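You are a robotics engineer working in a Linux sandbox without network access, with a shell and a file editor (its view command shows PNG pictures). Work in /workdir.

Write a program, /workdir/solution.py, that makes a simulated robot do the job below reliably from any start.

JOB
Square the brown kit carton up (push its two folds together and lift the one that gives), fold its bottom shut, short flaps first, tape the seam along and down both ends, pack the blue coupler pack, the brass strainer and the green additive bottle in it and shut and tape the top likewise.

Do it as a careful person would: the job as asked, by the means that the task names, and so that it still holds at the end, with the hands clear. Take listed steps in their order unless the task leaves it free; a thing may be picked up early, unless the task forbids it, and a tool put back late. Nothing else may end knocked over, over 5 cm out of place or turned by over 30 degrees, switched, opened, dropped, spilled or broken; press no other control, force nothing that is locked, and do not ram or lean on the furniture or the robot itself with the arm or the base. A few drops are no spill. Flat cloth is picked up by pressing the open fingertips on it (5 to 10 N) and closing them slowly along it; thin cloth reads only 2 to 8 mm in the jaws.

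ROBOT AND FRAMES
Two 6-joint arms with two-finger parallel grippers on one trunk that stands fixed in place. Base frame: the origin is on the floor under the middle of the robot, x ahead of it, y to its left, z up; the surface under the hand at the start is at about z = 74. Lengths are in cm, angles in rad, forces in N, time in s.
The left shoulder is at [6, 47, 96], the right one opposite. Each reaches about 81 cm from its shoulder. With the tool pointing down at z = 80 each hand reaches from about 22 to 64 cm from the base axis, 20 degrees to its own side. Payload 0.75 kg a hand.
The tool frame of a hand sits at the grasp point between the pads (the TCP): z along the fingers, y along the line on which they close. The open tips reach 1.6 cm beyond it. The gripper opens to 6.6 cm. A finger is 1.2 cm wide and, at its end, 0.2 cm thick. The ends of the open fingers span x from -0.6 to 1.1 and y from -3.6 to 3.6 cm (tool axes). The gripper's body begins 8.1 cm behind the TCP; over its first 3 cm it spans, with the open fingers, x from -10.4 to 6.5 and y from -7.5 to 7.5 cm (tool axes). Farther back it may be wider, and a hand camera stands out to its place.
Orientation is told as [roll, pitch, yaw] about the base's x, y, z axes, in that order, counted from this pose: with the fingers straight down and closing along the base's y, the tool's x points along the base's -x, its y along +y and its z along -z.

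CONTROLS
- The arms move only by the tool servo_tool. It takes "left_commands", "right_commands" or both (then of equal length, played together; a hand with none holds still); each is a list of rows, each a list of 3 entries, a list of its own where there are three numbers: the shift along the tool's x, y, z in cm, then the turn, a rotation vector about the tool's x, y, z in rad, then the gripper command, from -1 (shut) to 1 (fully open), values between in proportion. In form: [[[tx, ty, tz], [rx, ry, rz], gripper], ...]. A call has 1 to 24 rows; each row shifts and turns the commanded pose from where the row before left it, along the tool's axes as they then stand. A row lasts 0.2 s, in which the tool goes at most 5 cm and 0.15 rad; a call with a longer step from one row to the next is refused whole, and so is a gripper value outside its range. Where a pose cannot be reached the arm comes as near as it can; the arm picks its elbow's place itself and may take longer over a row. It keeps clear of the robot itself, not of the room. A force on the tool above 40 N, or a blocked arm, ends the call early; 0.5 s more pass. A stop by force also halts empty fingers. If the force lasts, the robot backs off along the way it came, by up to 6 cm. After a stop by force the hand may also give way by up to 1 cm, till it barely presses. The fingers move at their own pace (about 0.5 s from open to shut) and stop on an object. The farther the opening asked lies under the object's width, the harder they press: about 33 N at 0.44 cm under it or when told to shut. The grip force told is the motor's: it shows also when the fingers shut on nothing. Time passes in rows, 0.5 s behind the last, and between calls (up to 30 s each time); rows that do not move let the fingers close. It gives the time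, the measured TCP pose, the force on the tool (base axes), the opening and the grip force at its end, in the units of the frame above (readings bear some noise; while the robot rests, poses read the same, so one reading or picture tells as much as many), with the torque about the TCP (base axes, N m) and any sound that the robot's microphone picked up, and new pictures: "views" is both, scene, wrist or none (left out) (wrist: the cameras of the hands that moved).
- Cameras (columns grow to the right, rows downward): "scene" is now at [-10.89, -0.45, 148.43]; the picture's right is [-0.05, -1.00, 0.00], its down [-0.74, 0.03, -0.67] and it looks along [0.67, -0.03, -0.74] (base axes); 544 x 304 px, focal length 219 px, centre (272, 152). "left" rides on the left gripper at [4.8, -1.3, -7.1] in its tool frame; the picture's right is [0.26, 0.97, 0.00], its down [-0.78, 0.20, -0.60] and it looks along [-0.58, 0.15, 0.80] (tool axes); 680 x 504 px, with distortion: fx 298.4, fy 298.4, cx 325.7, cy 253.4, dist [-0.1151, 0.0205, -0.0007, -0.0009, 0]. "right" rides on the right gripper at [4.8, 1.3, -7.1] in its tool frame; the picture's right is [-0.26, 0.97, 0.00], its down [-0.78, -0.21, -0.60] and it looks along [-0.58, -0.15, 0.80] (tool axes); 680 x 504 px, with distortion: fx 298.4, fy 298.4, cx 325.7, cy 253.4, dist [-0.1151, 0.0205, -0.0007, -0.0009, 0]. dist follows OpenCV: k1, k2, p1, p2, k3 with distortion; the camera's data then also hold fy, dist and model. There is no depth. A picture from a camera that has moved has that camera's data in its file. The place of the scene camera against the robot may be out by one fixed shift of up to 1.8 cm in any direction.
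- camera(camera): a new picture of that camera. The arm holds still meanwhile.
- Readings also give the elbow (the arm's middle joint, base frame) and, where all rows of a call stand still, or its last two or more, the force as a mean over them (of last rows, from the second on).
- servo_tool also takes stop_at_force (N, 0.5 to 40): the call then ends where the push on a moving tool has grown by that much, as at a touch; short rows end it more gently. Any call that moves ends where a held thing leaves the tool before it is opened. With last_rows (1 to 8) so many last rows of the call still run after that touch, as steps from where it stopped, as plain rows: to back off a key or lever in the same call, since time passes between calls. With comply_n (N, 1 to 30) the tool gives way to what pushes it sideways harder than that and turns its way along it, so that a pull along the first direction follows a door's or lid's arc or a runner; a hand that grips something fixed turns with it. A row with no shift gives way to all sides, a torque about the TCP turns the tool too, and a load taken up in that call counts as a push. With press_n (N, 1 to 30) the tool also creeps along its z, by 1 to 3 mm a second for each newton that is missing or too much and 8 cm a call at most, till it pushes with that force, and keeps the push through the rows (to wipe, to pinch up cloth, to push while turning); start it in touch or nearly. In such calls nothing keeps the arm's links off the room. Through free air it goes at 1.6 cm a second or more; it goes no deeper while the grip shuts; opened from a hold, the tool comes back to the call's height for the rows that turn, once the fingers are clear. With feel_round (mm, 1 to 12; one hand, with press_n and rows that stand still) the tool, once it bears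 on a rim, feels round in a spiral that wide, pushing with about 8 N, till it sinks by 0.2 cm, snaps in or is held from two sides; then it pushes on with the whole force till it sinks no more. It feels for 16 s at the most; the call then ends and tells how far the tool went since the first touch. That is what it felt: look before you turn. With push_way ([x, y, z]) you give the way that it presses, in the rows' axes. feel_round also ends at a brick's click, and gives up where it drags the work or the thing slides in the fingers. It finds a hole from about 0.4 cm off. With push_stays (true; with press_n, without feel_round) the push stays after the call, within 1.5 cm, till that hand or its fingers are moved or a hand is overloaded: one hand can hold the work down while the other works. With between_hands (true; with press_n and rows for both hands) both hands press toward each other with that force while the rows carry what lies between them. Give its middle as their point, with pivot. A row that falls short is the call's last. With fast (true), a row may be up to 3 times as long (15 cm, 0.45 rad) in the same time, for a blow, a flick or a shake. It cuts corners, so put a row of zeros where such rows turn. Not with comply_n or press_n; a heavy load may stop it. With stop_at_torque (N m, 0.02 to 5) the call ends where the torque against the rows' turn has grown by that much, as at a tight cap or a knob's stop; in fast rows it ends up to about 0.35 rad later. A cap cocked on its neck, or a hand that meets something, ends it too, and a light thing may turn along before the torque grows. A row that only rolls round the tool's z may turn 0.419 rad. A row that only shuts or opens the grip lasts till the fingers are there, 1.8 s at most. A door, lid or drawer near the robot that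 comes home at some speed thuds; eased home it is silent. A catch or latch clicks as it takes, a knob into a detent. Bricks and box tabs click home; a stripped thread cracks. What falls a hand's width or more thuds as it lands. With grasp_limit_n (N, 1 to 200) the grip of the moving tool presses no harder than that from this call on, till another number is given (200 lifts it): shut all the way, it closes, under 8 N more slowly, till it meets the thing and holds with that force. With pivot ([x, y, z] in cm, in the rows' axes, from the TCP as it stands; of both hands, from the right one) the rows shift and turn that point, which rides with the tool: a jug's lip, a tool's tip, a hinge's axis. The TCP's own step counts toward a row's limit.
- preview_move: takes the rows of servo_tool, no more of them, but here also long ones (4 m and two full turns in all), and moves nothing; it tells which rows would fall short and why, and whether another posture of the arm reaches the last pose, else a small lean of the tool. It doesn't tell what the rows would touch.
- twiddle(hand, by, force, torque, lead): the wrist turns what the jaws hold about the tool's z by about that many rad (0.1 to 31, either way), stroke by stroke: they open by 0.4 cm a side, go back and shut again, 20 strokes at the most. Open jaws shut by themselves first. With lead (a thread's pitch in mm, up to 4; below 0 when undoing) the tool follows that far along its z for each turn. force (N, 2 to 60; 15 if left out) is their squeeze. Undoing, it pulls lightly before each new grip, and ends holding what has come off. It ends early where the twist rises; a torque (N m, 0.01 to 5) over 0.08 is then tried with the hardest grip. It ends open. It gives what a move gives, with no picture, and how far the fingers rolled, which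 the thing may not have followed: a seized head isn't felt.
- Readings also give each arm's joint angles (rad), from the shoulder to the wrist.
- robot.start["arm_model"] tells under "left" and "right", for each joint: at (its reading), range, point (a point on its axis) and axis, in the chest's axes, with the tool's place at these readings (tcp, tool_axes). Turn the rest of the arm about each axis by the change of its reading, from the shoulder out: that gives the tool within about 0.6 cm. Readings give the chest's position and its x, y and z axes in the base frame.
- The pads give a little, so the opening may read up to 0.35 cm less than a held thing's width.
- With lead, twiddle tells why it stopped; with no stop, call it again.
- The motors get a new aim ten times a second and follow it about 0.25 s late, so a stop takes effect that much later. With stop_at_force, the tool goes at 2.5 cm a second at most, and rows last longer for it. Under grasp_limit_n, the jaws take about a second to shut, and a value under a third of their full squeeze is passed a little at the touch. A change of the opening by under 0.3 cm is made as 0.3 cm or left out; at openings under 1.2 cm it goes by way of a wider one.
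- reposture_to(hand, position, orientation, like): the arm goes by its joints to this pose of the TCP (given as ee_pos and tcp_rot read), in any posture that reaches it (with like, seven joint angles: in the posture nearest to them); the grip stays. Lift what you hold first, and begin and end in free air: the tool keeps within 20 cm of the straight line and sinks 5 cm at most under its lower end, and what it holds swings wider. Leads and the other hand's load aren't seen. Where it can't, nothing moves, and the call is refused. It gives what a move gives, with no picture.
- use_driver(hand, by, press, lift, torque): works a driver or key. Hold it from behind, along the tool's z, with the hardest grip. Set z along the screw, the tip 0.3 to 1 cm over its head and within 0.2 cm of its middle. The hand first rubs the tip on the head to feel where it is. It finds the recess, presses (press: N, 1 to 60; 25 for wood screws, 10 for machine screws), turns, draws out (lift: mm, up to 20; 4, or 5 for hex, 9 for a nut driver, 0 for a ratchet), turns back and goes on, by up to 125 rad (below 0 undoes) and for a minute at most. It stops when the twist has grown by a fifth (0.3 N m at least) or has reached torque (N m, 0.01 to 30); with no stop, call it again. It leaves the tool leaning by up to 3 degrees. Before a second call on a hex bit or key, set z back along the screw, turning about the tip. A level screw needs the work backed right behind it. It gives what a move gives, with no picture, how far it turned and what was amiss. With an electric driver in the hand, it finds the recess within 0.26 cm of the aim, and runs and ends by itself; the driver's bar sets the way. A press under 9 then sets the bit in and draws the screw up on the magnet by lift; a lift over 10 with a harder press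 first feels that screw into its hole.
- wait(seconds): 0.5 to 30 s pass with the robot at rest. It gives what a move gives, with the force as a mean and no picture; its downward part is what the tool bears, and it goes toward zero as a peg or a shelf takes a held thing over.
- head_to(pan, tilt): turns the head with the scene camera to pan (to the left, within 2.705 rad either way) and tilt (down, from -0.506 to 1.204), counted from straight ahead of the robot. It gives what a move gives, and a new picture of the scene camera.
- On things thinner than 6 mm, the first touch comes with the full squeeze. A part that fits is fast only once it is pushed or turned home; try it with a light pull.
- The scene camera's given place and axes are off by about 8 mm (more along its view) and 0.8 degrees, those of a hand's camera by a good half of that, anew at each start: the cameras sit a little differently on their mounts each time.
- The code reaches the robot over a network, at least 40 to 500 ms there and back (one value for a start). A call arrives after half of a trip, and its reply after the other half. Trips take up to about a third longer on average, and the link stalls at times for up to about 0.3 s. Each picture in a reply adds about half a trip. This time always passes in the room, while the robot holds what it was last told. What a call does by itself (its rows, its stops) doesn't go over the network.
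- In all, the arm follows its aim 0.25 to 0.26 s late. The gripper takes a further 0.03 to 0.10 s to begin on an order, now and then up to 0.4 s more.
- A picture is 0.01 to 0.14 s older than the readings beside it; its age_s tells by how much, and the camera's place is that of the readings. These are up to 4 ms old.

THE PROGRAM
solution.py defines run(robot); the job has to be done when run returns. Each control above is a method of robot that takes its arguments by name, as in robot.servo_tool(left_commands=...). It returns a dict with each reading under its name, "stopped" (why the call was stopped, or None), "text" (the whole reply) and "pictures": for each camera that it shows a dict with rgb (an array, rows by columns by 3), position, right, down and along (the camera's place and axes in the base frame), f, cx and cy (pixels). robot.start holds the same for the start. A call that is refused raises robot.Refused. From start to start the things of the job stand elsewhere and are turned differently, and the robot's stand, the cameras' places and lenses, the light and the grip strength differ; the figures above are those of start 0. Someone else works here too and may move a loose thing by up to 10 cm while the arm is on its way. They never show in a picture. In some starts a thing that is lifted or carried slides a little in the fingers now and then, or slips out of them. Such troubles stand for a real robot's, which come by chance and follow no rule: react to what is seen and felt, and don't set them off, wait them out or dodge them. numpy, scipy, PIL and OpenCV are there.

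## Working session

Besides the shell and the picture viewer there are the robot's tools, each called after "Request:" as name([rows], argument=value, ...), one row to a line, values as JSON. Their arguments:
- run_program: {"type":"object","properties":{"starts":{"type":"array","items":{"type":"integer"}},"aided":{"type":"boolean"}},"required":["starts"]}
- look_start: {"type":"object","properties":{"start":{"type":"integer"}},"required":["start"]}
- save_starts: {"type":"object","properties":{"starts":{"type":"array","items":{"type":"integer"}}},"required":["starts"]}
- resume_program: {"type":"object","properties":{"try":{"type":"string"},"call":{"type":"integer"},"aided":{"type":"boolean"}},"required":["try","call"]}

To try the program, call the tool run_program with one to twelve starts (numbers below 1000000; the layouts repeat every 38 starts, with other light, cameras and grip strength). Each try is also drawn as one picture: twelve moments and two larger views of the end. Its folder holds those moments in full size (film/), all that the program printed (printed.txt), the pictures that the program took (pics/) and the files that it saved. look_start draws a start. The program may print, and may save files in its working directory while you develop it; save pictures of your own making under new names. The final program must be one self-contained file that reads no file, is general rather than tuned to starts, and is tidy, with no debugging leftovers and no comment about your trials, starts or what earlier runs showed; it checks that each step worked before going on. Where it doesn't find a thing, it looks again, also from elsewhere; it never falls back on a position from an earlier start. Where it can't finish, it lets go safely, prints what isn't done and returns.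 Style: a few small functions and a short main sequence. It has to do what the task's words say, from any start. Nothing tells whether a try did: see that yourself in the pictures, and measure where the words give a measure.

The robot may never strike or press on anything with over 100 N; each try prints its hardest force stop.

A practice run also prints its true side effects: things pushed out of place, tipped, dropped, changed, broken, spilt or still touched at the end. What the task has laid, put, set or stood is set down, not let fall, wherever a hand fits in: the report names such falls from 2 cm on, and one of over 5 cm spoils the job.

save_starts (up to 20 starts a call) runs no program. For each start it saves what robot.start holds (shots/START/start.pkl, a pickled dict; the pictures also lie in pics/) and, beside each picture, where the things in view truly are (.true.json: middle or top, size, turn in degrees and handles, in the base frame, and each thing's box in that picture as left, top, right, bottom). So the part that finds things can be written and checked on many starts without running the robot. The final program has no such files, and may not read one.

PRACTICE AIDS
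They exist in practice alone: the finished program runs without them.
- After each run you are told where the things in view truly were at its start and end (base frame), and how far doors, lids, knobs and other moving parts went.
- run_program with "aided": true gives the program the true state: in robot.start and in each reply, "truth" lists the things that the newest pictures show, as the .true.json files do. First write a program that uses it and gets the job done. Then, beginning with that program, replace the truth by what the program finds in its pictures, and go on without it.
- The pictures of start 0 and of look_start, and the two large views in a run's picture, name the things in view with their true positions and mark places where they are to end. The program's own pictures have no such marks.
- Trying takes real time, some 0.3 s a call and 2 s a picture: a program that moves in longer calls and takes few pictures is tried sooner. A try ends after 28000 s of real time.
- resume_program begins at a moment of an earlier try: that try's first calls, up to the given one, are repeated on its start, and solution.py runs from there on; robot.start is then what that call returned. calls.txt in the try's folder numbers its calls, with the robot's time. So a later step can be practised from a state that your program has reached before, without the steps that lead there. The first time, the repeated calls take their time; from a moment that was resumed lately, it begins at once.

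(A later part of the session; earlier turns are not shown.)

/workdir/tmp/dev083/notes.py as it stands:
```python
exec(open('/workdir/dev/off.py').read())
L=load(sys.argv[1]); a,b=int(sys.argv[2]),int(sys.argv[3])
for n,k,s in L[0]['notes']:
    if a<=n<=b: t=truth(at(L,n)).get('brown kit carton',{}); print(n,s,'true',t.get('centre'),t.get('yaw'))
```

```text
truly, at the start (base frame, cm): brown kit carton middle [41.1, -4.3, 74.2], turned -90.0 degrees; blue coupler pack middle [62.0, 28.2, 75.7], turned 45.0 degrees; brown kit carton inside top [36.2, -4.2, 81.8], turned -90.0 degrees; brass strainer middle [39.3, 30.5, 75.2], turned 1.0 degrees; green additive bottle middle [45.5, 23.3, 77.9], turned -98.0 degrees; brown kit carton front bottom flap middle [31.8, -4.2, 74.2], turned to 0.0 degrees (shut 90.0, open 0.0); brown kit carton left bottom flap middle [32.2, -0.7, 74.8], turned to 0.0 degrees (shut 90.0, open 0.0); brown kit carton left wall middle [41.2, -0.8, 74.8], turned to 2.0 degrees (shut 90.0, open 0.0); brown kit carton back bottom flap middle [31.7, -19.2, 75.1], turned to 0.0 degrees (shut 90.0, open 0.0); brown kit carton back wall middle [41.1, -19.3, 75.1], turned to 178.0 degrees (shut 90.0, open 0.0); brown kit carton left top flap middle [50.1, -0.8, 74.8], turned to 0.0 degrees (shut 90.0, open 0.0); brown kit carton front top flap middle [50.5, -4.3, 74.2], turned to 0.0 degrees (shut 90.0, open 0.0); brown kit carton back top flap middle [50.4, -19.3, 75.1], turned to 0.0 degrees (shut 90.0, open 0.0); red tape gun middle [41.4, -38.8, 76.9], turned 5.0 degrees
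truly, at the end (base frame, cm): brown kit carton middle [35.0, -12.3, 79.7], turned 152.0 degrees; blue coupler pack middle [42.7, -8.8, 76.4], turned 64.0 degrees; brown kit carton inside top [38.7, -5.6, 74.8], turned 152.0 degrees; brass strainer middle [33.4, -6.6, 75.8], turned -25.0 degrees; green additive bottle middle [38.4, -2.3, 78.2], turned -117.0 degrees; red tape gun middle [42.1, -39.1, 76.9], turned 4.0 degrees; brown kit carton front top flap middle [36.8, -9.0, 85.3], turned to 90.4 degrees (shut 90.0, open 0.0); brown kit carton left top flap middle [44.8, -9.1, 84.4], turned to 98.3 degrees (shut 90.0, open 0.0); brown kit carton left wall middle [48.2, -10.7, 79.7], turned to 87.4 degrees (shut 90.0, open 0.0)
truly, parts that move: brown kit carton front bottom flap turns from 90 (shut) to 0 (open) degrees: 0 at the start, 0 to 90.5 on the way, 90 at the end; brown kit carton left bottom flap turns from 90 (shut) to 0 (open) degrees: 0 at the start, 0 to 172 on the way, 89.7 at the end; brown kit carton left wall turns from 90 (shut) to 0 (open) degrees: 2 at the start, 2 to 135 on the way, 87.4 at the end; brown kit carton back bottom flap turns from 90 (shut) to 0 (open) degrees: 0 at the start, 0 to 90.5 on the way, 90 at the end; brown kit carton back wall turns from 90 (shut) to 0 (open) degrees: 178 at the start, 45 to 178 on the way, 92.6 at the end; brown kit carton left top flap turns from 90 (shut) to 0 (open) degrees: 0 at the start, 0 to 166.8 on the way, 98.3 at the end; brown kit carton front top flap turns from 90 (shut) to 0 (open) degrees: 0 at the start, -104.1 to 90.5 on the way, 90.4 at the end; brown kit carton back top flap turns from 90 (shut) to 0 (open) degrees: 0 at the start, -97.7 to 90.5 on the way, 90.4 at the end
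[1@11] [2@60] [3@93] [4@110] [5@234] [6@252] [7@261] [8@328] [end@441]
band 0.25 0.25 0.25 0.0

start 223: the program ran to its end; ended at 933 s after 449 calls; force stops 0; side effects: none; picture: runs/083_start223/film.png
truly, at the start (base frame, cm): brown kit carton middle [45.6, -18.8, 74.2], turned -67.0 degrees; blue coupler pack middle [60.2, 16.9, 75.7], turned -53.0 degrees; brown kit carton inside top [41.0, -20.7, 81.8], turned -67.0 degrees; brass strainer middle [56.7, 1.2, 75.2], turned -164.0 degrees; green additive bottle middle [42.7, 13.4, 77.9], turned 176.0 degrees; brown kit carton left bottom flap middle [36.0, -19.0, 74.8], turned to 0.0 degrees (shut 90.0, open 0.0); brown kit carton front bottom flap middle [37.0, -22.4, 74.2], turned to 0.0 degrees (shut 90.0, open 0.0); brown kit carton left wall middle [44.2, -15.5, 74.8], turned to 2.0 degrees (shut 90.0, open 0.0); brown kit carton back bottom flap middle [42.8, -36.2, 75.1], turned to 0.0 degrees (shut 90.0, open 0.0); brown kit carton back wall middle [51.4, -32.6, 75.1], turned to 178.0 degrees (shut 90.0, open 0.0); brown kit carton left top flap middle [52.5, -12.0, 74.8], turned to 0.0 degrees (shut 90.0, open 0.0); brown kit carton front top flap middle [54.2, -15.1, 74.2], turned to 0.0 degrees (shut 90.0, open 0.0); brown kit carton back top flap middle [60.1, -28.9, 75.1], turned to 0.0 degrees (shut 90.0, open 0.0)
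truly, at the end (base frame, cm): brown kit carton middle [34.2, -12.4, 79.7], turned 152.0 degrees; blue coupler pack middle [41.6, -8.8, 76.4], turned -117.0 degrees; brown kit carton inside top [37.9, -5.6, 74.8], turned 152.0 degrees; brass strainer middle [33.4, -6.7, 75.8], turned 155.0 degrees; green additive bottle middle [37.8, -2.6, 78.3], turned -118.0 degrees; red tape gun middle [51.7, -59.3, 76.9], turned 6.0 degrees; brown kit carton front top flap middle [36.0, -9.0, 85.3], turned to 90.5 degrees (shut 90.0, open 0.0); brown kit carton left top flap middle [44.0, -9.1, 84.3], turned to 99.7 degrees (shut 90.0, open 0.0); brown kit carton left wall middle [47.4, -10.8, 79.7], turned to 87.4 degrees (shut 90.0, open 0.0)
truly, parts that move: brown kit carton left bottom flap turns from 90 (shut) to 0 (open) degrees: 0 at the start, 0 to 163.1 on the way, 89.7 at the end; brown kit carton front bottom flap turns from 90 (shut) to 0 (open) degrees: 0 at the start, 0 to 90.5 on the way, 90 at the end; brown kit carton left wall turns from 90 (shut) to 0 (open) degrees: 2 at the start, 2 to 135 on the way, 87.4 at the end; brown kit carton back bottom flap turns from 90 (shut) to 0 (open) degrees: 0 at the start, 0 to 90.5 on the way, 90 at the end; brown kit carton back wall turns from 90 (shut) to 0 (open) degrees: 178 at the start, 45 to 178 on the way, 92.6 at the end; brown kit carton left top flap turns from 90 (shut) to 0 (open) degrees: 0 at the start, 0 to 166 on the way, 99.7 at the end; brown kit carton front top flap turns from 90 (shut) to 0 (open) degrees: 0 at the start, -101.5 to 90.6 on the way, 90.5 at the end; brown kit carton back top flap turns from 90 (shut) to 0 (open) degrees: 0 at the start, -96.8 to 90.4 on the way, 90.4 at the end
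[1@11] [2@64] [3@99] [4@116] Trouble: an arm was stopped on its way.
  at 157 ['shut:1587', 'tape:1542', 'start_strip:1480', 'travel:473']
[5@263] [6@281] [7@290] [8@358] [end@449]
band 0.25 0.25 0.25 0.0

start 224: the program ran to its end; ended at 843 s after 390 calls; force stops 0; side effects: none; picture: runs/083_start224/film.png
truly, at the start (base frame, cm): brown kit carton middle [39.7, -7.9, 74.2], turned -98.0 degrees; blue coupler pack middle [40.7, 27.3, 75.7], turned -9.0 degrees; brown kit carton inside top [34.8, -7.2, 81.8], turned -98.0 degrees; brass strainer middle [45.6, 15.6, 75.2], turned 167.0 degrees; green additive bottle middle [58.7, 16.6, 77.9], turned -157.0 degrees; brown kit carton back wall middle [37.7, -22.7, 75.1], turned to 178.0 degrees (shut 90.0, open 0.0); brown kit carton back bottom flap middle [28.4, -21.4, 75.1], turned to 0.0 degrees (shut 90.0, open 0.0); brown kit carton back top flap middle [46.9, -24.0, 75.1], turned to 0.0 degrees (shut 90.0, open 0.0); brown kit carton left wall middle [40.2, -4.4, 74.8], turned to 2.0 degrees (shut 90.0, open 0.0); brown kit carton front bottom flap middle [30.4, -6.6, 74.2], turned to 0.0 degrees (shut 90.0, open 0.0); brown kit carton front top flap middle [49.0, -9.2, 74.2], turned to 0.0 degrees (shut 90.0, open 0.0); brown kit carton left bottom flap middle [31.3, -3.2, 74.8], turned to 0.0 degrees (shut 90.0, open 0.0); brown kit carton left top flap middle [49.1, -5.6, 74.8], turned to 0.0 degrees (shut 90.0, open 0.0); red tape gun middle [41.4, -48.8, 76.9], turned 5.0 degrees; leaflet middle [74.5, -21.4, 87.3], turned -85.0 degrees
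truly, at the end (base frame, cm): brown kit carton middle [34.2, -12.4, 79.7], turned 153.0 degrees; blue coupler pack middle [41.5, -7.8, 76.4], turned -116.0 degrees; brown kit carton inside top [37.7, -5.5, 74.8], turned 153.0 degrees; brass strainer middle [32.6, -6.2, 75.8], turned 151.0 degrees; green additive bottle middle [37.7, -1.6, 78.2], turned -117.0 degrees; red tape gun middle [42.5, -48.8, 76.9], turned 6.0 degrees; brown kit carton front top flap middle [36.0, -9.0, 85.3], turned to 90.4 degrees (shut 90.0, open 0.0); brown kit carton left top flap middle [43.9, -8.9, 84.4], turned to 97.6 degrees (shut 90.0, open 0.0); brown kit carton left wall middle [47.4, -10.5, 79.7], turned to 87.4 degrees (shut 90.0, open 0.0)
truly, parts that move: brown kit carton back wall turns from 90 (shut) to 0 (open) degrees: 178 at the start, 45 to 178 on the way, 92.6 at the end; brown kit carton back bottom flap turns from 90 (shut) to 0 (open) degrees: 0 at the start, 0 to 90.5 on the way, 90 at the end; brown kit carton back top flap turns from 90 (shut) to 0 (open) degrees: 0 at the start, -100.8 to 90.5 on the way, 90.5 at the end; brown kit carton left wall turns from 90 (shut) to 0 (open) degrees: 2 at the start, 2 to 135 on the way, 87.4 at the end; brown kit carton front bottom flap turns from 90 (shut) to 0 (open) degrees: 0 at the start, 0 to 90.5 on the way, 90 at the end; brown kit carton front top flap turns from 90 (shut) to 0 (open) degrees: 0 at the start, -96.9 to 90.5 on the way, 90.4 at the end; brown kit carton left bottom flap turns from 90 (shut) to 0 (open) degrees: 0 at the start, 0 to 166.6 on the way, 89.7 at the end; brown kit carton left top flap turns from 90 (shut) to 0 (open) degrees: 0 at the start, 0 to 163.9 on the way, 97.6 at the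 end
[1@11] [2@65] [3@98] [4@115] [5@205] [6@223] [7@232] [8@302] [end@390]
band 0.25 0.5 0.25 0.25

start 225: the program ran to its end; ended at 844 s after 403 calls; force stops 0; side effects: none; picture: runs/083_start225/film.png
truly, at the start (base frame, cm): blue coupler pack middle [32.9, 17.4, 75.7], turned -6.0 degrees; brown kit carton inside top [39.8, -8.1, 81.8], turned -115.0 degrees; brass strainer middle [58.4, 21.3, 75.2], turned -94.0 degrees; green additive bottle middle [57.1, 13.8, 77.9], turned -160.0 degrees; brown kit carton back bottom flap middle [29.5, -19.8, 75.1], turned to 0.0 degrees (shut 90.0, open 0.0); brown kit carton front bottom flap middle [35.8, -6.2, 74.2], turned to 0.0 degrees (shut 90.0, open 0.0); brown kit carton left bottom flap middle [37.7, -3.2, 74.8], turned to 0.0 degrees (shut 90.0, open 0.0); brown kit carton back wall middle [38.0, -23.8, 75.1], turned to 178.0 degrees (shut 90.0, open 0.0); brown kit carton left wall middle [45.8, -7.1, 74.8], turned to 2.0 degrees (shut 90.0, open 0.0); brown kit carton back top flap middle [46.4, -27.8, 75.1], turned to 0.0 degrees (shut 90.0, open 0.0); brown kit carton front top flap middle [52.8, -14.2, 74.2], turned to 0.0 degrees (shut 90.0, open 0.0); brown kit carton left top flap middle [54.0, -10.9, 74.8], turned to 0.0 degrees (shut 90.0, open 0.0)
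truly, at the end (base frame, cm): brown kit carton middle [34.6, -12.6, 79.7], turned 152.0 degrees; blue coupler pack middle [41.5, -9.0, 76.4], turned -118.0 degrees; brown kit carton inside top [38.2, -5.8, 74.8], turned 152.0 degrees; brass strainer middle [33.4, -6.8, 75.8], turned -23.0 degrees; green additive bottle middle [38.3, -2.3, 78.3], turned -115.0 degrees; red tape gun middle [42.3, -48.9, 76.9], turned 7.0 degrees; brown kit carton front top flap middle [36.4, -9.2, 85.3], turned to 90.5 degrees (shut 90.0, open 0.0); brown kit carton left top flap middle [44.4, -9.3, 84.3], turned to 99.8 degrees (shut 90.0, open 0.0); brown kit carton left wall middle [47.8, -10.9, 79.7], turned to 87.6 degrees (shut 90.0, open 0.0)
truly, parts that move: brown kit carton back bottom flap turns from 90 (shut) to 0 (open) degrees: 0 at the start, 0 to 90.5 on the way, 90 at the end; brown kit carton front bottom flap turns from 90 (shut) to 0 (open) degrees: 0 at the start, 0 to 90.5 on the way, 90 at the end; brown kit carton left bottom flap turns from 90 (shut) to 0 (open) degrees: 0 at the start, 0 to 168.8 on the way, 89.7 at the end; brown kit carton back wall turns from 90 (shut) to 0 (open) degrees: 178 at the start, 45 to 178 on the way, 92.4 at the end; brown kit carton left wall turns from 90 (shut) to 0 (open) degrees: 2 at the start, 2 to 135 on the way, 87.6 at the end; brown kit carton back top flap turns from 90 (shut) to 0 (open) degrees: 0 at the start, -95.6 to 90.5 on the way, 90.5 at the end; brown kit carton front top flap turns from 90 (shut) to 0 (open) degrees: 0 at the start, -101.4 to 90.6 on the way, 90.5 at the end; brown kit carton left top flap turns from 90 (shut) to 0 (open) degrees: 0 at the start, 0 to 166.7 on the way, 99.8 at the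 end
[1@11] Trouble: the blue coupler pack has been moved.
  at 16 ['make_room:1044']
[2@78] [3@122] [4@139] [5@228] [6@246] [7@255] [8@319] [end@403]
band 0.0 0.25 0.0 0.0

start 226: the program ran to its end; ended at 898 s after 389 calls; force stops 0; side effects: none; picture: runs/083_start226/film.png
truly, at the start (base frame, cm): brown kit carton middle [38.3, -9.5, 74.2], turned -111.0 degrees; blue coupler pack middle [54.0, 14.1, 75.7], turned 20.0 degrees; brown kit carton inside top [33.7, -7.7, 81.8], turned -111.0 degrees; brass strainer middle [30.7, 13.6, 75.2], turned 119.0 degrees; green additive bottle middle [43.2, 14.4, 77.9], turned 38.0 degrees; brown kit carton back wall middle [33.0, -23.5, 75.1], turned to 178.0 degrees (shut 90.0, open 0.0); brown kit carton back bottom flap middle [24.2, -20.1, 75.1], turned to 0.0 degrees (shut 90.0, open 0.0); brown kit carton front bottom flap middle [29.6, -6.1, 74.2], turned to 0.0 degrees (shut 90.0, open 0.0); brown kit carton left bottom flap middle [31.2, -3.0, 74.8], turned to 0.0 degrees (shut 90.0, open 0.0); brown kit carton left wall middle [39.6, -6.2, 74.8], turned to 2.0 degrees (shut 90.0, open 0.0); brown kit carton back top flap middle [41.7, -26.8, 75.1], turned to 0.0 degrees (shut 90.0, open 0.0); brown kit carton front top flap middle [47.1, -12.8, 74.2], turned to 0.0 degrees (shut 90.0, open 0.0); brown kit carton left top flap middle [48.0, -9.4, 74.8], turned to 0.0 degrees (shut 90.0, open 0.0); leaflet middle [70.3, -20.8, 87.3], turned -86.0 degrees; red tape gun middle [41.4, -48.8, 76.9], turned 5.0 degrees
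truly, at the end (base frame, cm): brown kit carton middle [34.6, -12.9, 79.7], turned 154.0 degrees; blue coupler pack middle [41.6, -9.0, 76.4], turned 65.0 degrees; brown kit carton inside top [38.0, -6.1, 74.8], turned 154.0 degrees; brass strainer middle [33.6, -7.2, 75.8], turned 154.0 degrees; green additive bottle middle [37.6, -3.0, 78.3], turned 65.0 degrees; red tape gun middle [41.7, -48.8, 76.9], turned 6.0 degrees; brown kit carton front top flap middle [36.3, -9.5, 85.3], turned to 90.5 degrees (shut 90.0, open 0.0); brown kit carton left top flap middle [44.3, -9.3, 84.2], turned to 100.3 degrees (shut 90.0, open 0.0); brown kit carton left wall middle [47.8, -10.8, 79.7], turned to 87.5 degrees (shut 90.0, open 0.0)
truly, parts that move: brown kit carton back wall turns from 90 (shut) to 0 (open) degrees: 178 at the start, 45 to 178 on the way, 92.5 at the end; brown kit carton back bottom flap turns from 90 (shut) to 0 (open) degrees: 0 at the start, -0.2 to 90.3 on the way, 90 at the end; brown kit carton front bottom flap turns from 90 (shut) to 0 (open) degrees: 0 at the start, 0 to 90.3 on the way, 90 at the end; brown kit carton left bottom flap turns from 90 (shut) to 0 (open) degrees: 0 at the start, 0 to 153.1 on the way, 89.7 at the end; brown kit carton left wall turns from 90 (shut) to 0 (open) degrees: 2 at the start, 2 to 135 on the way, 87.5 at the end; brown kit carton back top flap turns from 90 (shut) to 0 (open) degrees: 0 at the start, -90.8 to 90.5 on the way, 90.4 at the end; brown kit carton front top flap turns from 90 (shut) to 0 (open) degrees: 0 at the start, -99.3 to 90.6 on the way, 90.5 at the end; brown kit carton left top flap turns from 90 (shut) to 0 (open) degrees: 0 at the start, 0 to 167.1 on the way, 100.3 at the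 end
[1@11] [2@63] [3@98] [4@115] [5@206] [6@224] [7@233] [8@304] [end@389]
band 0.25 0.0 0.25 0.25

start 227: the program ran to its end; ended at 826 s after 410 calls; force stops 0; side effects: none; picture: runs/083_start227/film.png
truly, at the start (base frame, cm): brown kit carton middle [46.4, -11.2, 74.2], turned -95.0 degrees; blue coupler pack middle [54.5, 14.0, 75.7], turned 87.0 degrees; brown kit carton inside top [41.4, -10.8, 81.8], turned -95.0 degrees; brass strainer middle [30.8, 12.9, 75.2], turned -171.0 degrees; green additive bottle middle [42.1, 10.6, 77.9], turned 141.0 degrees; brown kit carton left bottom flap middle [37.7, -7.0, 74.8], turned to 0.0 degrees (shut 90.0, open 0.0); brown kit carton front bottom flap middle [37.0, -10.4, 74.2], turned to 0.0 degrees (shut 90.0, open 0.0); brown kit carton left wall middle [46.6, -7.7, 74.8], turned to 2.0 degrees (shut 90.0, open 0.0); brown kit carton back bottom flap middle [35.8, -25.4, 75.1], turned to 0.0 degrees (shut 90.0, open 0.0); brown kit carton left top flap middle [55.6, -8.4, 74.8], turned to 0.0 degrees (shut 90.0, open 0.0); brown kit carton back wall middle [45.1, -26.2, 75.1], turned to 178.0 degrees (shut 90.0, open 0.0); brown kit carton front top flap middle [55.7, -12.0, 74.2], turned to 0.0 degrees (shut 90.0, open 0.0)
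truly, at the end (base frame, cm): brown kit carton middle [35.0, -12.6, 79.7], turned 153.0 degrees; blue coupler pack middle [42.4, -9.2, 76.4], turned 63.0 degrees; brown kit carton inside top [38.5, -5.8, 74.8], turned 153.0 degrees; brass strainer middle [33.8, -7.3, 75.8], turned 153.0 degrees; green additive bottle middle [38.7, -2.9, 78.2], turned -113.0 degrees; red tape gun middle [42.0, -48.7, 76.9], turned 6.0 degrees; brown kit carton front top flap middle [36.7, -9.2, 85.3], turned to 90.3 degrees (shut 90.0, open 0.0); brown kit carton left top flap middle [44.7, -9.2, 84.8], turned to 92.0 degrees (shut 90.0, open 0.0); brown kit carton left wall middle [48.1, -10.8, 79.7], turned to 87.5 degrees (shut 90.0, open 0.0)
truly, parts that move: brown kit carton left bottom flap turns from 90 (shut) to 0 (open) degrees: 0 at the start, 0 to 163.4 on the way, 89.7 at the end; brown kit carton front bottom flap turns from 90 (shut) to 0 (open) degrees: 0 at the start, 0 to 90.4 on the way, 90 at the end; brown kit carton left wall turns from 90 (shut) to 0 (open) degrees: 2 at the start, 2 to 135 on the way, 87.5 at the end; brown kit carton back bottom flap turns from 90 (shut) to 0 (open) degrees: 0 at the start, 0 to 90.5 on the way, 90 at the end; brown kit carton left top flap turns from 90 (shut) to 0 (open) degrees: 0 at the start, 0 to 153.1 on the way, 92 at the end; brown kit carton back wall turns from 90 (shut) to 0 (open) degrees: 178 at the start, 45 to 178 on the way, 92.5 at the end; brown kit carton front top flap turns from 90 (shut) to 0 (open) degrees: 0 at the start, -101.2 to 90.4 on the way, 90.3 at the end; brown kit carton back top flap turns from 90 (shut) to 0 (open) degrees: 0 at the start, -92.2 to 90.3 on the way, 90.3 at the end
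[1@11] [2@64] [3@100] [4@117] [5@206] [6@224] [7@233] Trouble: the blue coupler pack slipped out of the hand.
  at 248 ['pack:1329']
[8@323] [end@410]
band 0.25 0.25 0.25 0.25

start 228: the program ran to its end; ended at 870 s after 399 calls; force stops 0; side effects: none; picture: runs/083_start228/film.png
truly, at the start (base frame, cm): brown kit carton middle [38.8, -14.6, 74.2], turned -91.0 degrees; blue coupler pack middle [55.1, 21.7, 75.7], turned 148.0 degrees; brown kit carton inside top [33.9, -14.5, 81.8], turned -91.0 degrees; brass strainer middle [31.5, 16.9, 75.2], turned -129.0 degrees; green additive bottle middle [44.6, 13.0, 77.9], turned 0.0 degrees; brown kit carton left bottom flap middle [29.9, -11.0, 74.8], turned to 0.0 degrees (shut 90.0, open 0.0); brown kit carton left wall middle [38.9, -11.1, 74.8], turned to 2.0 degrees (shut 90.0, open 0.0); brown kit carton front bottom flap middle [29.5, -14.5, 74.2], turned to 0.0 degrees (shut 90.0, open 0.0); brown kit carton left top flap middle [47.9, -11.3, 74.8], turned to 0.0 degrees (shut 90.0, open 0.0); brown kit carton back bottom flap middle [29.2, -29.4, 75.1], turned to 0.0 degrees (shut 90.0, open 0.0); brown kit carton back wall middle [38.5, -29.6, 75.1], turned to 178.0 degrees (shut 90.0, open 0.0); brown kit carton front top flap middle [48.2, -14.8, 74.2], turned to 0.0 degrees (shut 90.0, open 0.0); brown kit carton back top flap middle [47.9, -29.8, 75.1], turned to 0.0 degrees (shut 90.0, open 0.0)
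truly, at the end (base frame, cm): brown kit carton middle [35.2, -12.6, 79.7], turned 153.0 degrees; blue coupler pack middle [41.9, -8.9, 76.4], turned 63.0 degrees; brown kit carton inside top [38.7, -5.8, 74.8], turned 153.0 degrees; brass strainer middle [33.1, -6.5, 75.8], turned 152.0 degrees; green additive bottle middle [38.4, -2.4, 78.3], turned 63.0 degrees; red tape gun middle [46.8, -54.3, 76.9], turned 6.0 degrees; brown kit carton front top flap middle [37.0, -9.2, 85.3], turned to 90.2 degrees (shut 90.0, open 0.0); brown kit carton left top flap middle [44.9, -9.2, 84.9], turned to 90.5 degrees (shut 90.0, open 0.0); brown kit carton left wall middle [48.4, -10.8, 79.7], turned to 87.4 degrees (shut 90.0, open 0.0)
truly, parts that move: brown kit carton left bottom flap turns from 90 (shut) to 0 (open) degrees: 0 at the start, 0 to 161.1 on the way, 89.7 at the end; brown kit carton left wall turns from 90 (shut) to 0 (open) degrees: 2 at the start, 2 to 135 on the way, 87.4 at the end; brown kit carton front bottom flap turns from 90 (shut) to 0 (open) degrees: 0 at the start, 0 to 90.5 on the way, 90 at the end; brown kit carton left top flap turns from 90 (shut) to 0 (open) degrees: 0 at the start, 0 to 156.5 on the way, 90.5 at the end; brown kit carton back bottom flap turns from 90 (shut) to 0 (open) degrees: 0 at the start, 0 to 90.5 on the way, 90 at the end; brown kit carton back wall turns from 90 (shut) to 0 (open) degrees: 178 at the start, 45 to 178 on the way, 92.6 at the end; brown kit carton front top flap turns from 90 (shut) to 0 (open) degrees: 0 at the start, -100.7 to 90.3 on the way, 90.2 at the end; brown kit carton back top flap turns from 90 (shut) to 0 (open) degrees: 0 at the start, -94.4 to 90.4 on the way, 90.3 at the end
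[1@11] Trouble: the brass strainer has been moved.
  at 16 ['make_room:1044']
[2@73] [3@109] [4@126] [5@215] [6@233] [7@242] [8@310] [end@399]
band 0.25 0.25 0.0 0.25

start 229: the program ran to its end; ended at 847 s after 383 calls; force stops 0; side effects: none; picture: runs/083_start229/film.png
truly, at the start (base frame, cm): brown kit carton middle [46.5, -10.3, 74.2], turned -77.0 degrees; blue coupler pack middle [36.0, 28.2, 75.7], turned -98.0 degrees; brown kit carton inside top [41.7, -11.5, 81.8], turned -77.0 degrees; brass strainer middle [37.2, 15.6, 75.2], turned -108.0 degrees; green additive bottle middle [52.7, 14.4, 77.9], turned 85.0 degrees; brown kit carton left bottom flap middle [36.9, -9.0, 74.8], turned to 0.0 degrees (shut 90.0, open 0.0); brown kit carton front bottom flap middle [37.4, -12.5, 74.2], turned to 0.0 degrees (shut 90.0, open 0.0); brown kit carton left wall middle [45.7, -6.9, 74.8], turned to 2.0 degrees (shut 90.0, open 0.0); brown kit carton back bottom flap middle [40.8, -27.1, 75.1], turned to 0.0 degrees (shut 90.0, open 0.0); brown kit carton back wall middle [50.0, -24.9, 75.1], turned to 178.0 degrees (shut 90.0, open 0.0); brown kit carton left top flap middle [54.4, -4.8, 74.8], turned to 0.0 degrees (shut 90.0, open 0.0); brown kit carton front top flap middle [55.6, -8.2, 74.2], turned to 0.0 degrees (shut 90.0, open 0.0); brown kit carton back top flap middle [59.1, -22.8, 75.1], turned to 0.0 degrees (shut 90.0, open 0.0)
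truly, at the end (base frame, cm): brown kit carton middle [35.0, -12.4, 79.7], turned 153.0 degrees; blue coupler pack middle [42.0, -8.1, 76.4], turned -116.0 degrees; brown kit carton inside top [38.5, -5.6, 74.8], turned 153.0 degrees; brass strainer middle [33.4, -6.6, 75.8], turned 156.0 degrees; green additive bottle middle [38.1, -2.4, 78.3], turned -114.0 degrees; red tape gun middle [44.1, -49.0, 76.9], turned 6.0 degrees; brown kit carton front top flap middle [36.8, -9.0, 85.3], turned to 90.5 degrees (shut 90.0, open 0.0); brown kit carton left top flap middle [44.8, -8.9, 84.3], turned to 98.9 degrees (shut 90.0, open 0.0); brown kit carton left wall middle [48.2, -10.5, 79.7], turned to 87.5 degrees (shut 90.0, open 0.0)
truly, parts that move: brown kit carton left bottom flap turns from 90 (shut) to 0 (open) degrees: 0 at the start, 0 to 165.1 on the way, 89.7 at the end; brown kit carton front bottom flap turns from 90 (shut) to 0 (open) degrees: 0 at the start, 0 to 90.6 on the way, 90 at the end; brown kit carton left wall turns from 90 (shut) to 0 (open) degrees: 2 at the start, 2 to 135 on the way, 87.5 at the end; brown kit carton back bottom flap turns from 90 (shut) to 0 (open) degrees: 0 at the start, 0 to 90.5 on the way, 90 at the end; brown kit carton back wall turns from 90 (shut) to 0 (open) degrees: 178 at the start, 45 to 178 on the way, 92.5 at the end; brown kit carton left top flap turns from 90 (shut) to 0 (open) degrees: 0 at the start, 0 to 163.6 on the way, 98.9 at the end; brown kit carton front top flap turns from 90 (shut) to 0 (open) degrees: 0 at the start, -95.5 to 90.5 on the way, 90.5 at the end; brown kit carton back top flap turns from 90 (shut) to 0 (open) degrees: 0 at the start, -96.9 to 90.6 on the way, 90.5 at the end
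[1@11] [2@60] [3@97] [4@114] [5@204] [6@222] [7@231] [8@297] [end@383]
band 0.25 0.25 0.25 0.0

start 230: the program ran to its end; ended at 966 s after 447 calls; force stops 0; side effects: none; picture: runs/083_start230/film.png
truly, at the start (base frame, cm): brown kit carton middle [44.3, -7.4, 74.2], turned -65.0 degrees; blue coupler pack middle [35.1, 26.2, 75.7], turned -92.0 degrees; brown kit carton inside top [39.8, -9.5, 81.8], turned -65.0 degrees; brass strainer middle [43.2, 18.4, 75.2], turned 28.0 degrees; green additive bottle middle [54.5, 10.9, 77.9], turned 151.0 degrees; brown kit carton left bottom flap middle [34.7, -7.9, 74.8], turned to 0.0 degrees (shut 90.0, open 0.0); brown kit carton front bottom flap middle [35.8, -11.3, 74.2], turned to 0.0 degrees (shut 90.0, open 0.0); brown kit carton left wall middle [42.8, -4.2, 74.8], turned to 2.0 degrees (shut 90.0, open 0.0); brown kit carton back bottom flap middle [42.0, -24.9, 75.1], turned to 0.0 degrees (shut 90.0, open 0.0); brown kit carton back wall middle [50.5, -21.0, 75.1], turned to 178.0 degrees (shut 90.0, open 0.0); brown kit carton left top flap middle [51.0, -0.5, 74.8], turned to 0.0 degrees (shut 90.0, open 0.0); brown kit carton front top flap middle [52.8, -3.5, 74.2], turned to 0.0 degrees (shut 90.0, open 0.0); brown kit carton back top flap middle [59.1, -17.1, 75.1], turned to 0.0 degrees (shut 90.0, open 0.0); red tape gun middle [46.4, -43.8, 76.9], turned 5.0 degrees
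truly, at the end (base frame, cm): brown kit carton middle [35.0, -12.3, 79.7], turned 152.0 degrees; blue coupler pack middle [41.8, -8.8, 76.4], turned -118.0 degrees; brown kit carton inside top [38.5, -5.5, 74.8], turned 152.0 degrees; brass strainer middle [33.7, -6.6, 75.8], turned -26.0 degrees; green additive bottle middle [38.4, -2.3, 78.2], turned -117.0 degrees; red tape gun middle [47.1, -43.9, 76.9], turned 4.0 degrees; brown kit carton front top flap middle [36.7, -8.9, 85.3], turned to 90.4 degrees (shut 90.0, open 0.0); brown kit carton left top flap middle [44.7, -8.9, 84.4], turned to 98.0 degrees (shut 90.0, open 0.0); brown kit carton left wall middle [48.1, -10.5, 79.7], turned to 87.5 degrees (shut 90.0, open 0.0)
truly, parts that move: brown kit carton left bottom flap turns from 90 (shut) to 0 (open) degrees: 0 at the start, 0 to 164.3 on the way, 89.7 at the end; brown kit carton front bottom flap turns from 90 (shut) to 0 (open) degrees: 0 at the start, 0 to 90.5 on the way, 90 at the end; brown kit carton left wall turns from 90 (shut) to 0 (open) degrees: 2 at the start, 2 to 135 on the way, 87.5 at the end; brown kit carton back bottom flap turns from 90 (shut) to 0 (open) degrees: 0 at the start, 0 to 90.4 on the way, 90 at the end; brown kit carton back wall turns from 90 (shut) to 0 (open) degrees: 178 at the start, 45 to 178 on the way, 92.5 at the end; brown kit carton left top flap turns from 90 (shut) to 0 (open) degrees: 0 at the start, 0 to 161.9 on the way, 98 at the end; brown kit carton front top flap turns from 90 (shut) to 0 (open) degrees: 0 at the start, -101 to 90.5 on the way, 90.4 at the end; brown kit carton back top flap turns from 90 (shut) to 0 (open) degrees: 0 at the start, -94.8 to 90.5 on the way, 90.4 at the end
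[1@11] [2@66] [3@102] [4@119] Trouble: an arm was stopped on its way.
  at 158 ['shut:1587', 'tape:1542', 'start_strip:1480', 'travel:473']
[5@270] [6@288] [7@297] [8@360] [end@447]
band 0.0 0.25 0.25 0.0
```

```bash
cd /workdir; sed -n 1478,1492p solution.py; cat tmp/r8.py tmp/r10.py dev/gun.py dev/see.py; python dev/notes.py 083_start212 340 376 | cut -c1-220
```

```text
    """Stick the tape to the far wall and roll it up onto the seam, passing the edge without pressing."""
    shown = gun_at(rig, 16, 1, 0, yaw=-0.35)
    rig.travel(speed=14, right=rig.solve('right', shown, postures('right', shown)[0]))
    measure_grip(rig)
    roll(rig, [(14.8, -5.3, -3)], speed=7)
    roll(rig, [(13.5, -5.3, -3)])
    if not all(lay(rig, (12.5, a, -3), (12.5, b, -3), -8 * X, 1.5) for a, b in ((-4.6, -2.5), (-2.5, -0.3))):
        raise Stuck('the tape does not stick to the end wall')
    roll(rig, [(13, 0.2, -3)], speed=1.5)
    roll(rig, [(12.8, 2.7, 3), (9.4, 2.7, 6)])
    if not lay(rig, (9.15, 1, 8), (6.5, 1, 8), -7 * Z, 2.5):
        raise Stuck('the tape does not stick to the seam')
    feel(rig, -Z, -1.3)
    lay(rig, (6.5, 1, 8), (4, 1, 8), -7 * Z, 3)

# true roller (along, z rel. seam) minus target at key stops: far first press, far top, top, corner, near end; lag
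exec(open('/workdir/dev/off.py').read())
out=[]
for d in sorted(sum((glob.glob(a) for a in sys.argv[1:]),[])):
    L=pickle.load(open(d+'/log.pkl','rb')); rows=[]
    for e in L[1:]:
        st=e['rig']; r=e['r']; t=truth(e)
        if st['held'] is None or 'right_commands' not in e['kw'] or 'red tape gun' not in t: continue
        B=on_table(*st['carton'][:3]); c=t.get('brown kit carton')
        if not c: continue
        yaw=st['carton'][2]+wrap(np.radians(c['yaw'])-st['carton'][2],np.pi); U=on_table(0,0,yaw); cc=np.array(c['centre']); side=np.sign(carry(inv(B),cc)[1])
        U[:2,3]=(cc-side*7.68*U[:3,1])[:2]; h=HINGE[globals()[st['shape']]]+.55; U[2,3]+=h; B[2,3]+=h
        T=true_pose('right',qq(r,'right'),st['cal']['right']); G=gun_truth(t['red tape gun'],T@inv(st['held'])); G[0,3]-=.5; A=inv(U)@G
        W=inv(B)@true_pose('right',st['goal']['right'],st['cal']['right'])@inv(st['held'])
        tl=lambda A:np.degrees(np.arctan2(A[0,0],-A[2,0]))
        rows.append(dict(n=e['n'],shape=st['shape'][2],true=carry(A,[14.15,-5.05,0]),want=carry(W,ROLLER),bel=carry(inv(B)@T@inv(st['held']),ROLLER),tt=tl(A),wt=tl(W),push=B[:3,:3].T@st['push']['right'],heard=r.get('heard',''),F=B[:3,:3].T@r['right_wrist_force'],held=st['held']))
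    out.append((d[6:].replace('_start','.'),rows))
pickle.dump(out,open('tmp/r8.pkl','wb'))
import pickle,sys,numpy as np
np.set_printoptions(suppress=True,precision=1,linewidth=200)
D=dict(pickle.load(open('tmp/r8.pkl','rb')))
f=lambda v:' '.join('%.1f'%x for x in v)
for r in D[sys.argv[1]]:
    if int(sys.argv[2])<=r['n']<=int(sys.argv[3]): print(r['n'],'want',f(r['want'][::2]),'%.0f'%r['wt'],'lag',f(r['bel']-r['want']),'true',f(r['true']),'%.0f'%r['tt'],'F',*r['F'].round().astype(int),r['heard'])
# usage: gun.py run a b : true roller in carton frame, true tilt; slip in hand (shift at grasp, rot deg about G xyz)
exec(open('/workdir/dev/off.py').read())
L=load(sys.argv[1])
for e in L[1:]:
    r=e['r']
    if not int(sys.argv[2])<=e['n']<=int(sys.argv[3]) or 'right_joint angles' not in r: continue
    g=truth(e).get('red tape gun')
    if not g: continue
    U=on_table(*e['rig']['carton'][:3]); c=e['rig']['cal']; H=e['rig']['held']; H=handle() if H is None else H; T=true_pose('right',qq(r,'right'),c['right'])
    G=gun_truth(g,T@inv(H)); B=inv(U)@T@inv(H); A=inv(U)@G; D=handle()@inv(T)@G; p=handle()[:3,3]
    f=lambda v:' '.join('%.1f'%x for x in v); tl=lambda A:np.degrees(np.arctan2(A[0,0],-A[2,0]))
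    print(e['n'],'true',f(carry(A,[14.15,-5.05,0])),'%.0f'%tl(A),'|bel',f(carry(B,ROLLER)),'%.0f'%tl(B),'|F',*(U[:3,:3].T@r['right_wrist_force']).round().astype(int),'w',r['right_grip_width'],'|slip',f(carry(D,p)-p),np.degrees(rotvec(D[:3,:3])).round().astype(int),r.get('heard','')[:9])
# usage: see.py run cols scale call:cam ...   (cam l/r/s; call alone = all cams); scene cropped+enlarged
exec(open('/workdir/dev/off.py').read())
L=load(sys.argv[1]); ims=[]
for a in sys.argv[4:]:
    n,_,c=a.partition(':')
    for e in L:
        if 'n' in e and (n=='' or e['n']==int(n)):
            for k,p in e['r'].get('pictures',{}).items():
                if c and k[0] not in c: continue
                im=p['rgb'][:,:,::-1].copy()
                if k=='scene':
                    v=View(k,p,None); u=v.pixels([42,float(os.environ.get('CY',-12)),86]); w=p['f']*float(os.environ.get('W',1.1))
                    im=cv2.resize(cv2.getRectSubPix(im,(int(w),int(w*504/680)),tuple(u)),(680,504),interpolation=cv2.INTER_CUBIC)
                elif p['down'][2]>0: im=im[::-1,::-1].copy()
                cv2.putText(im,f"{e.get('n')}{k[0]}",(3,24),0,.9,(0,255,255),2); ims.append(im)
sheet(ims,int(sys.argv[2]),float(sys.argv[3]))Traceback (most recent call last):
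  File "/workdir/dev/notes.py", line 2, in <module>
    L=load(sys.argv[1]); a,b=int(sys.argv[2]),int(sys.argv[3])
  File "<string>", line 8, in load
  File "<string>", line 7, in rundir
ValueError: invalid literal for int() with base 10: '083_start212'
```

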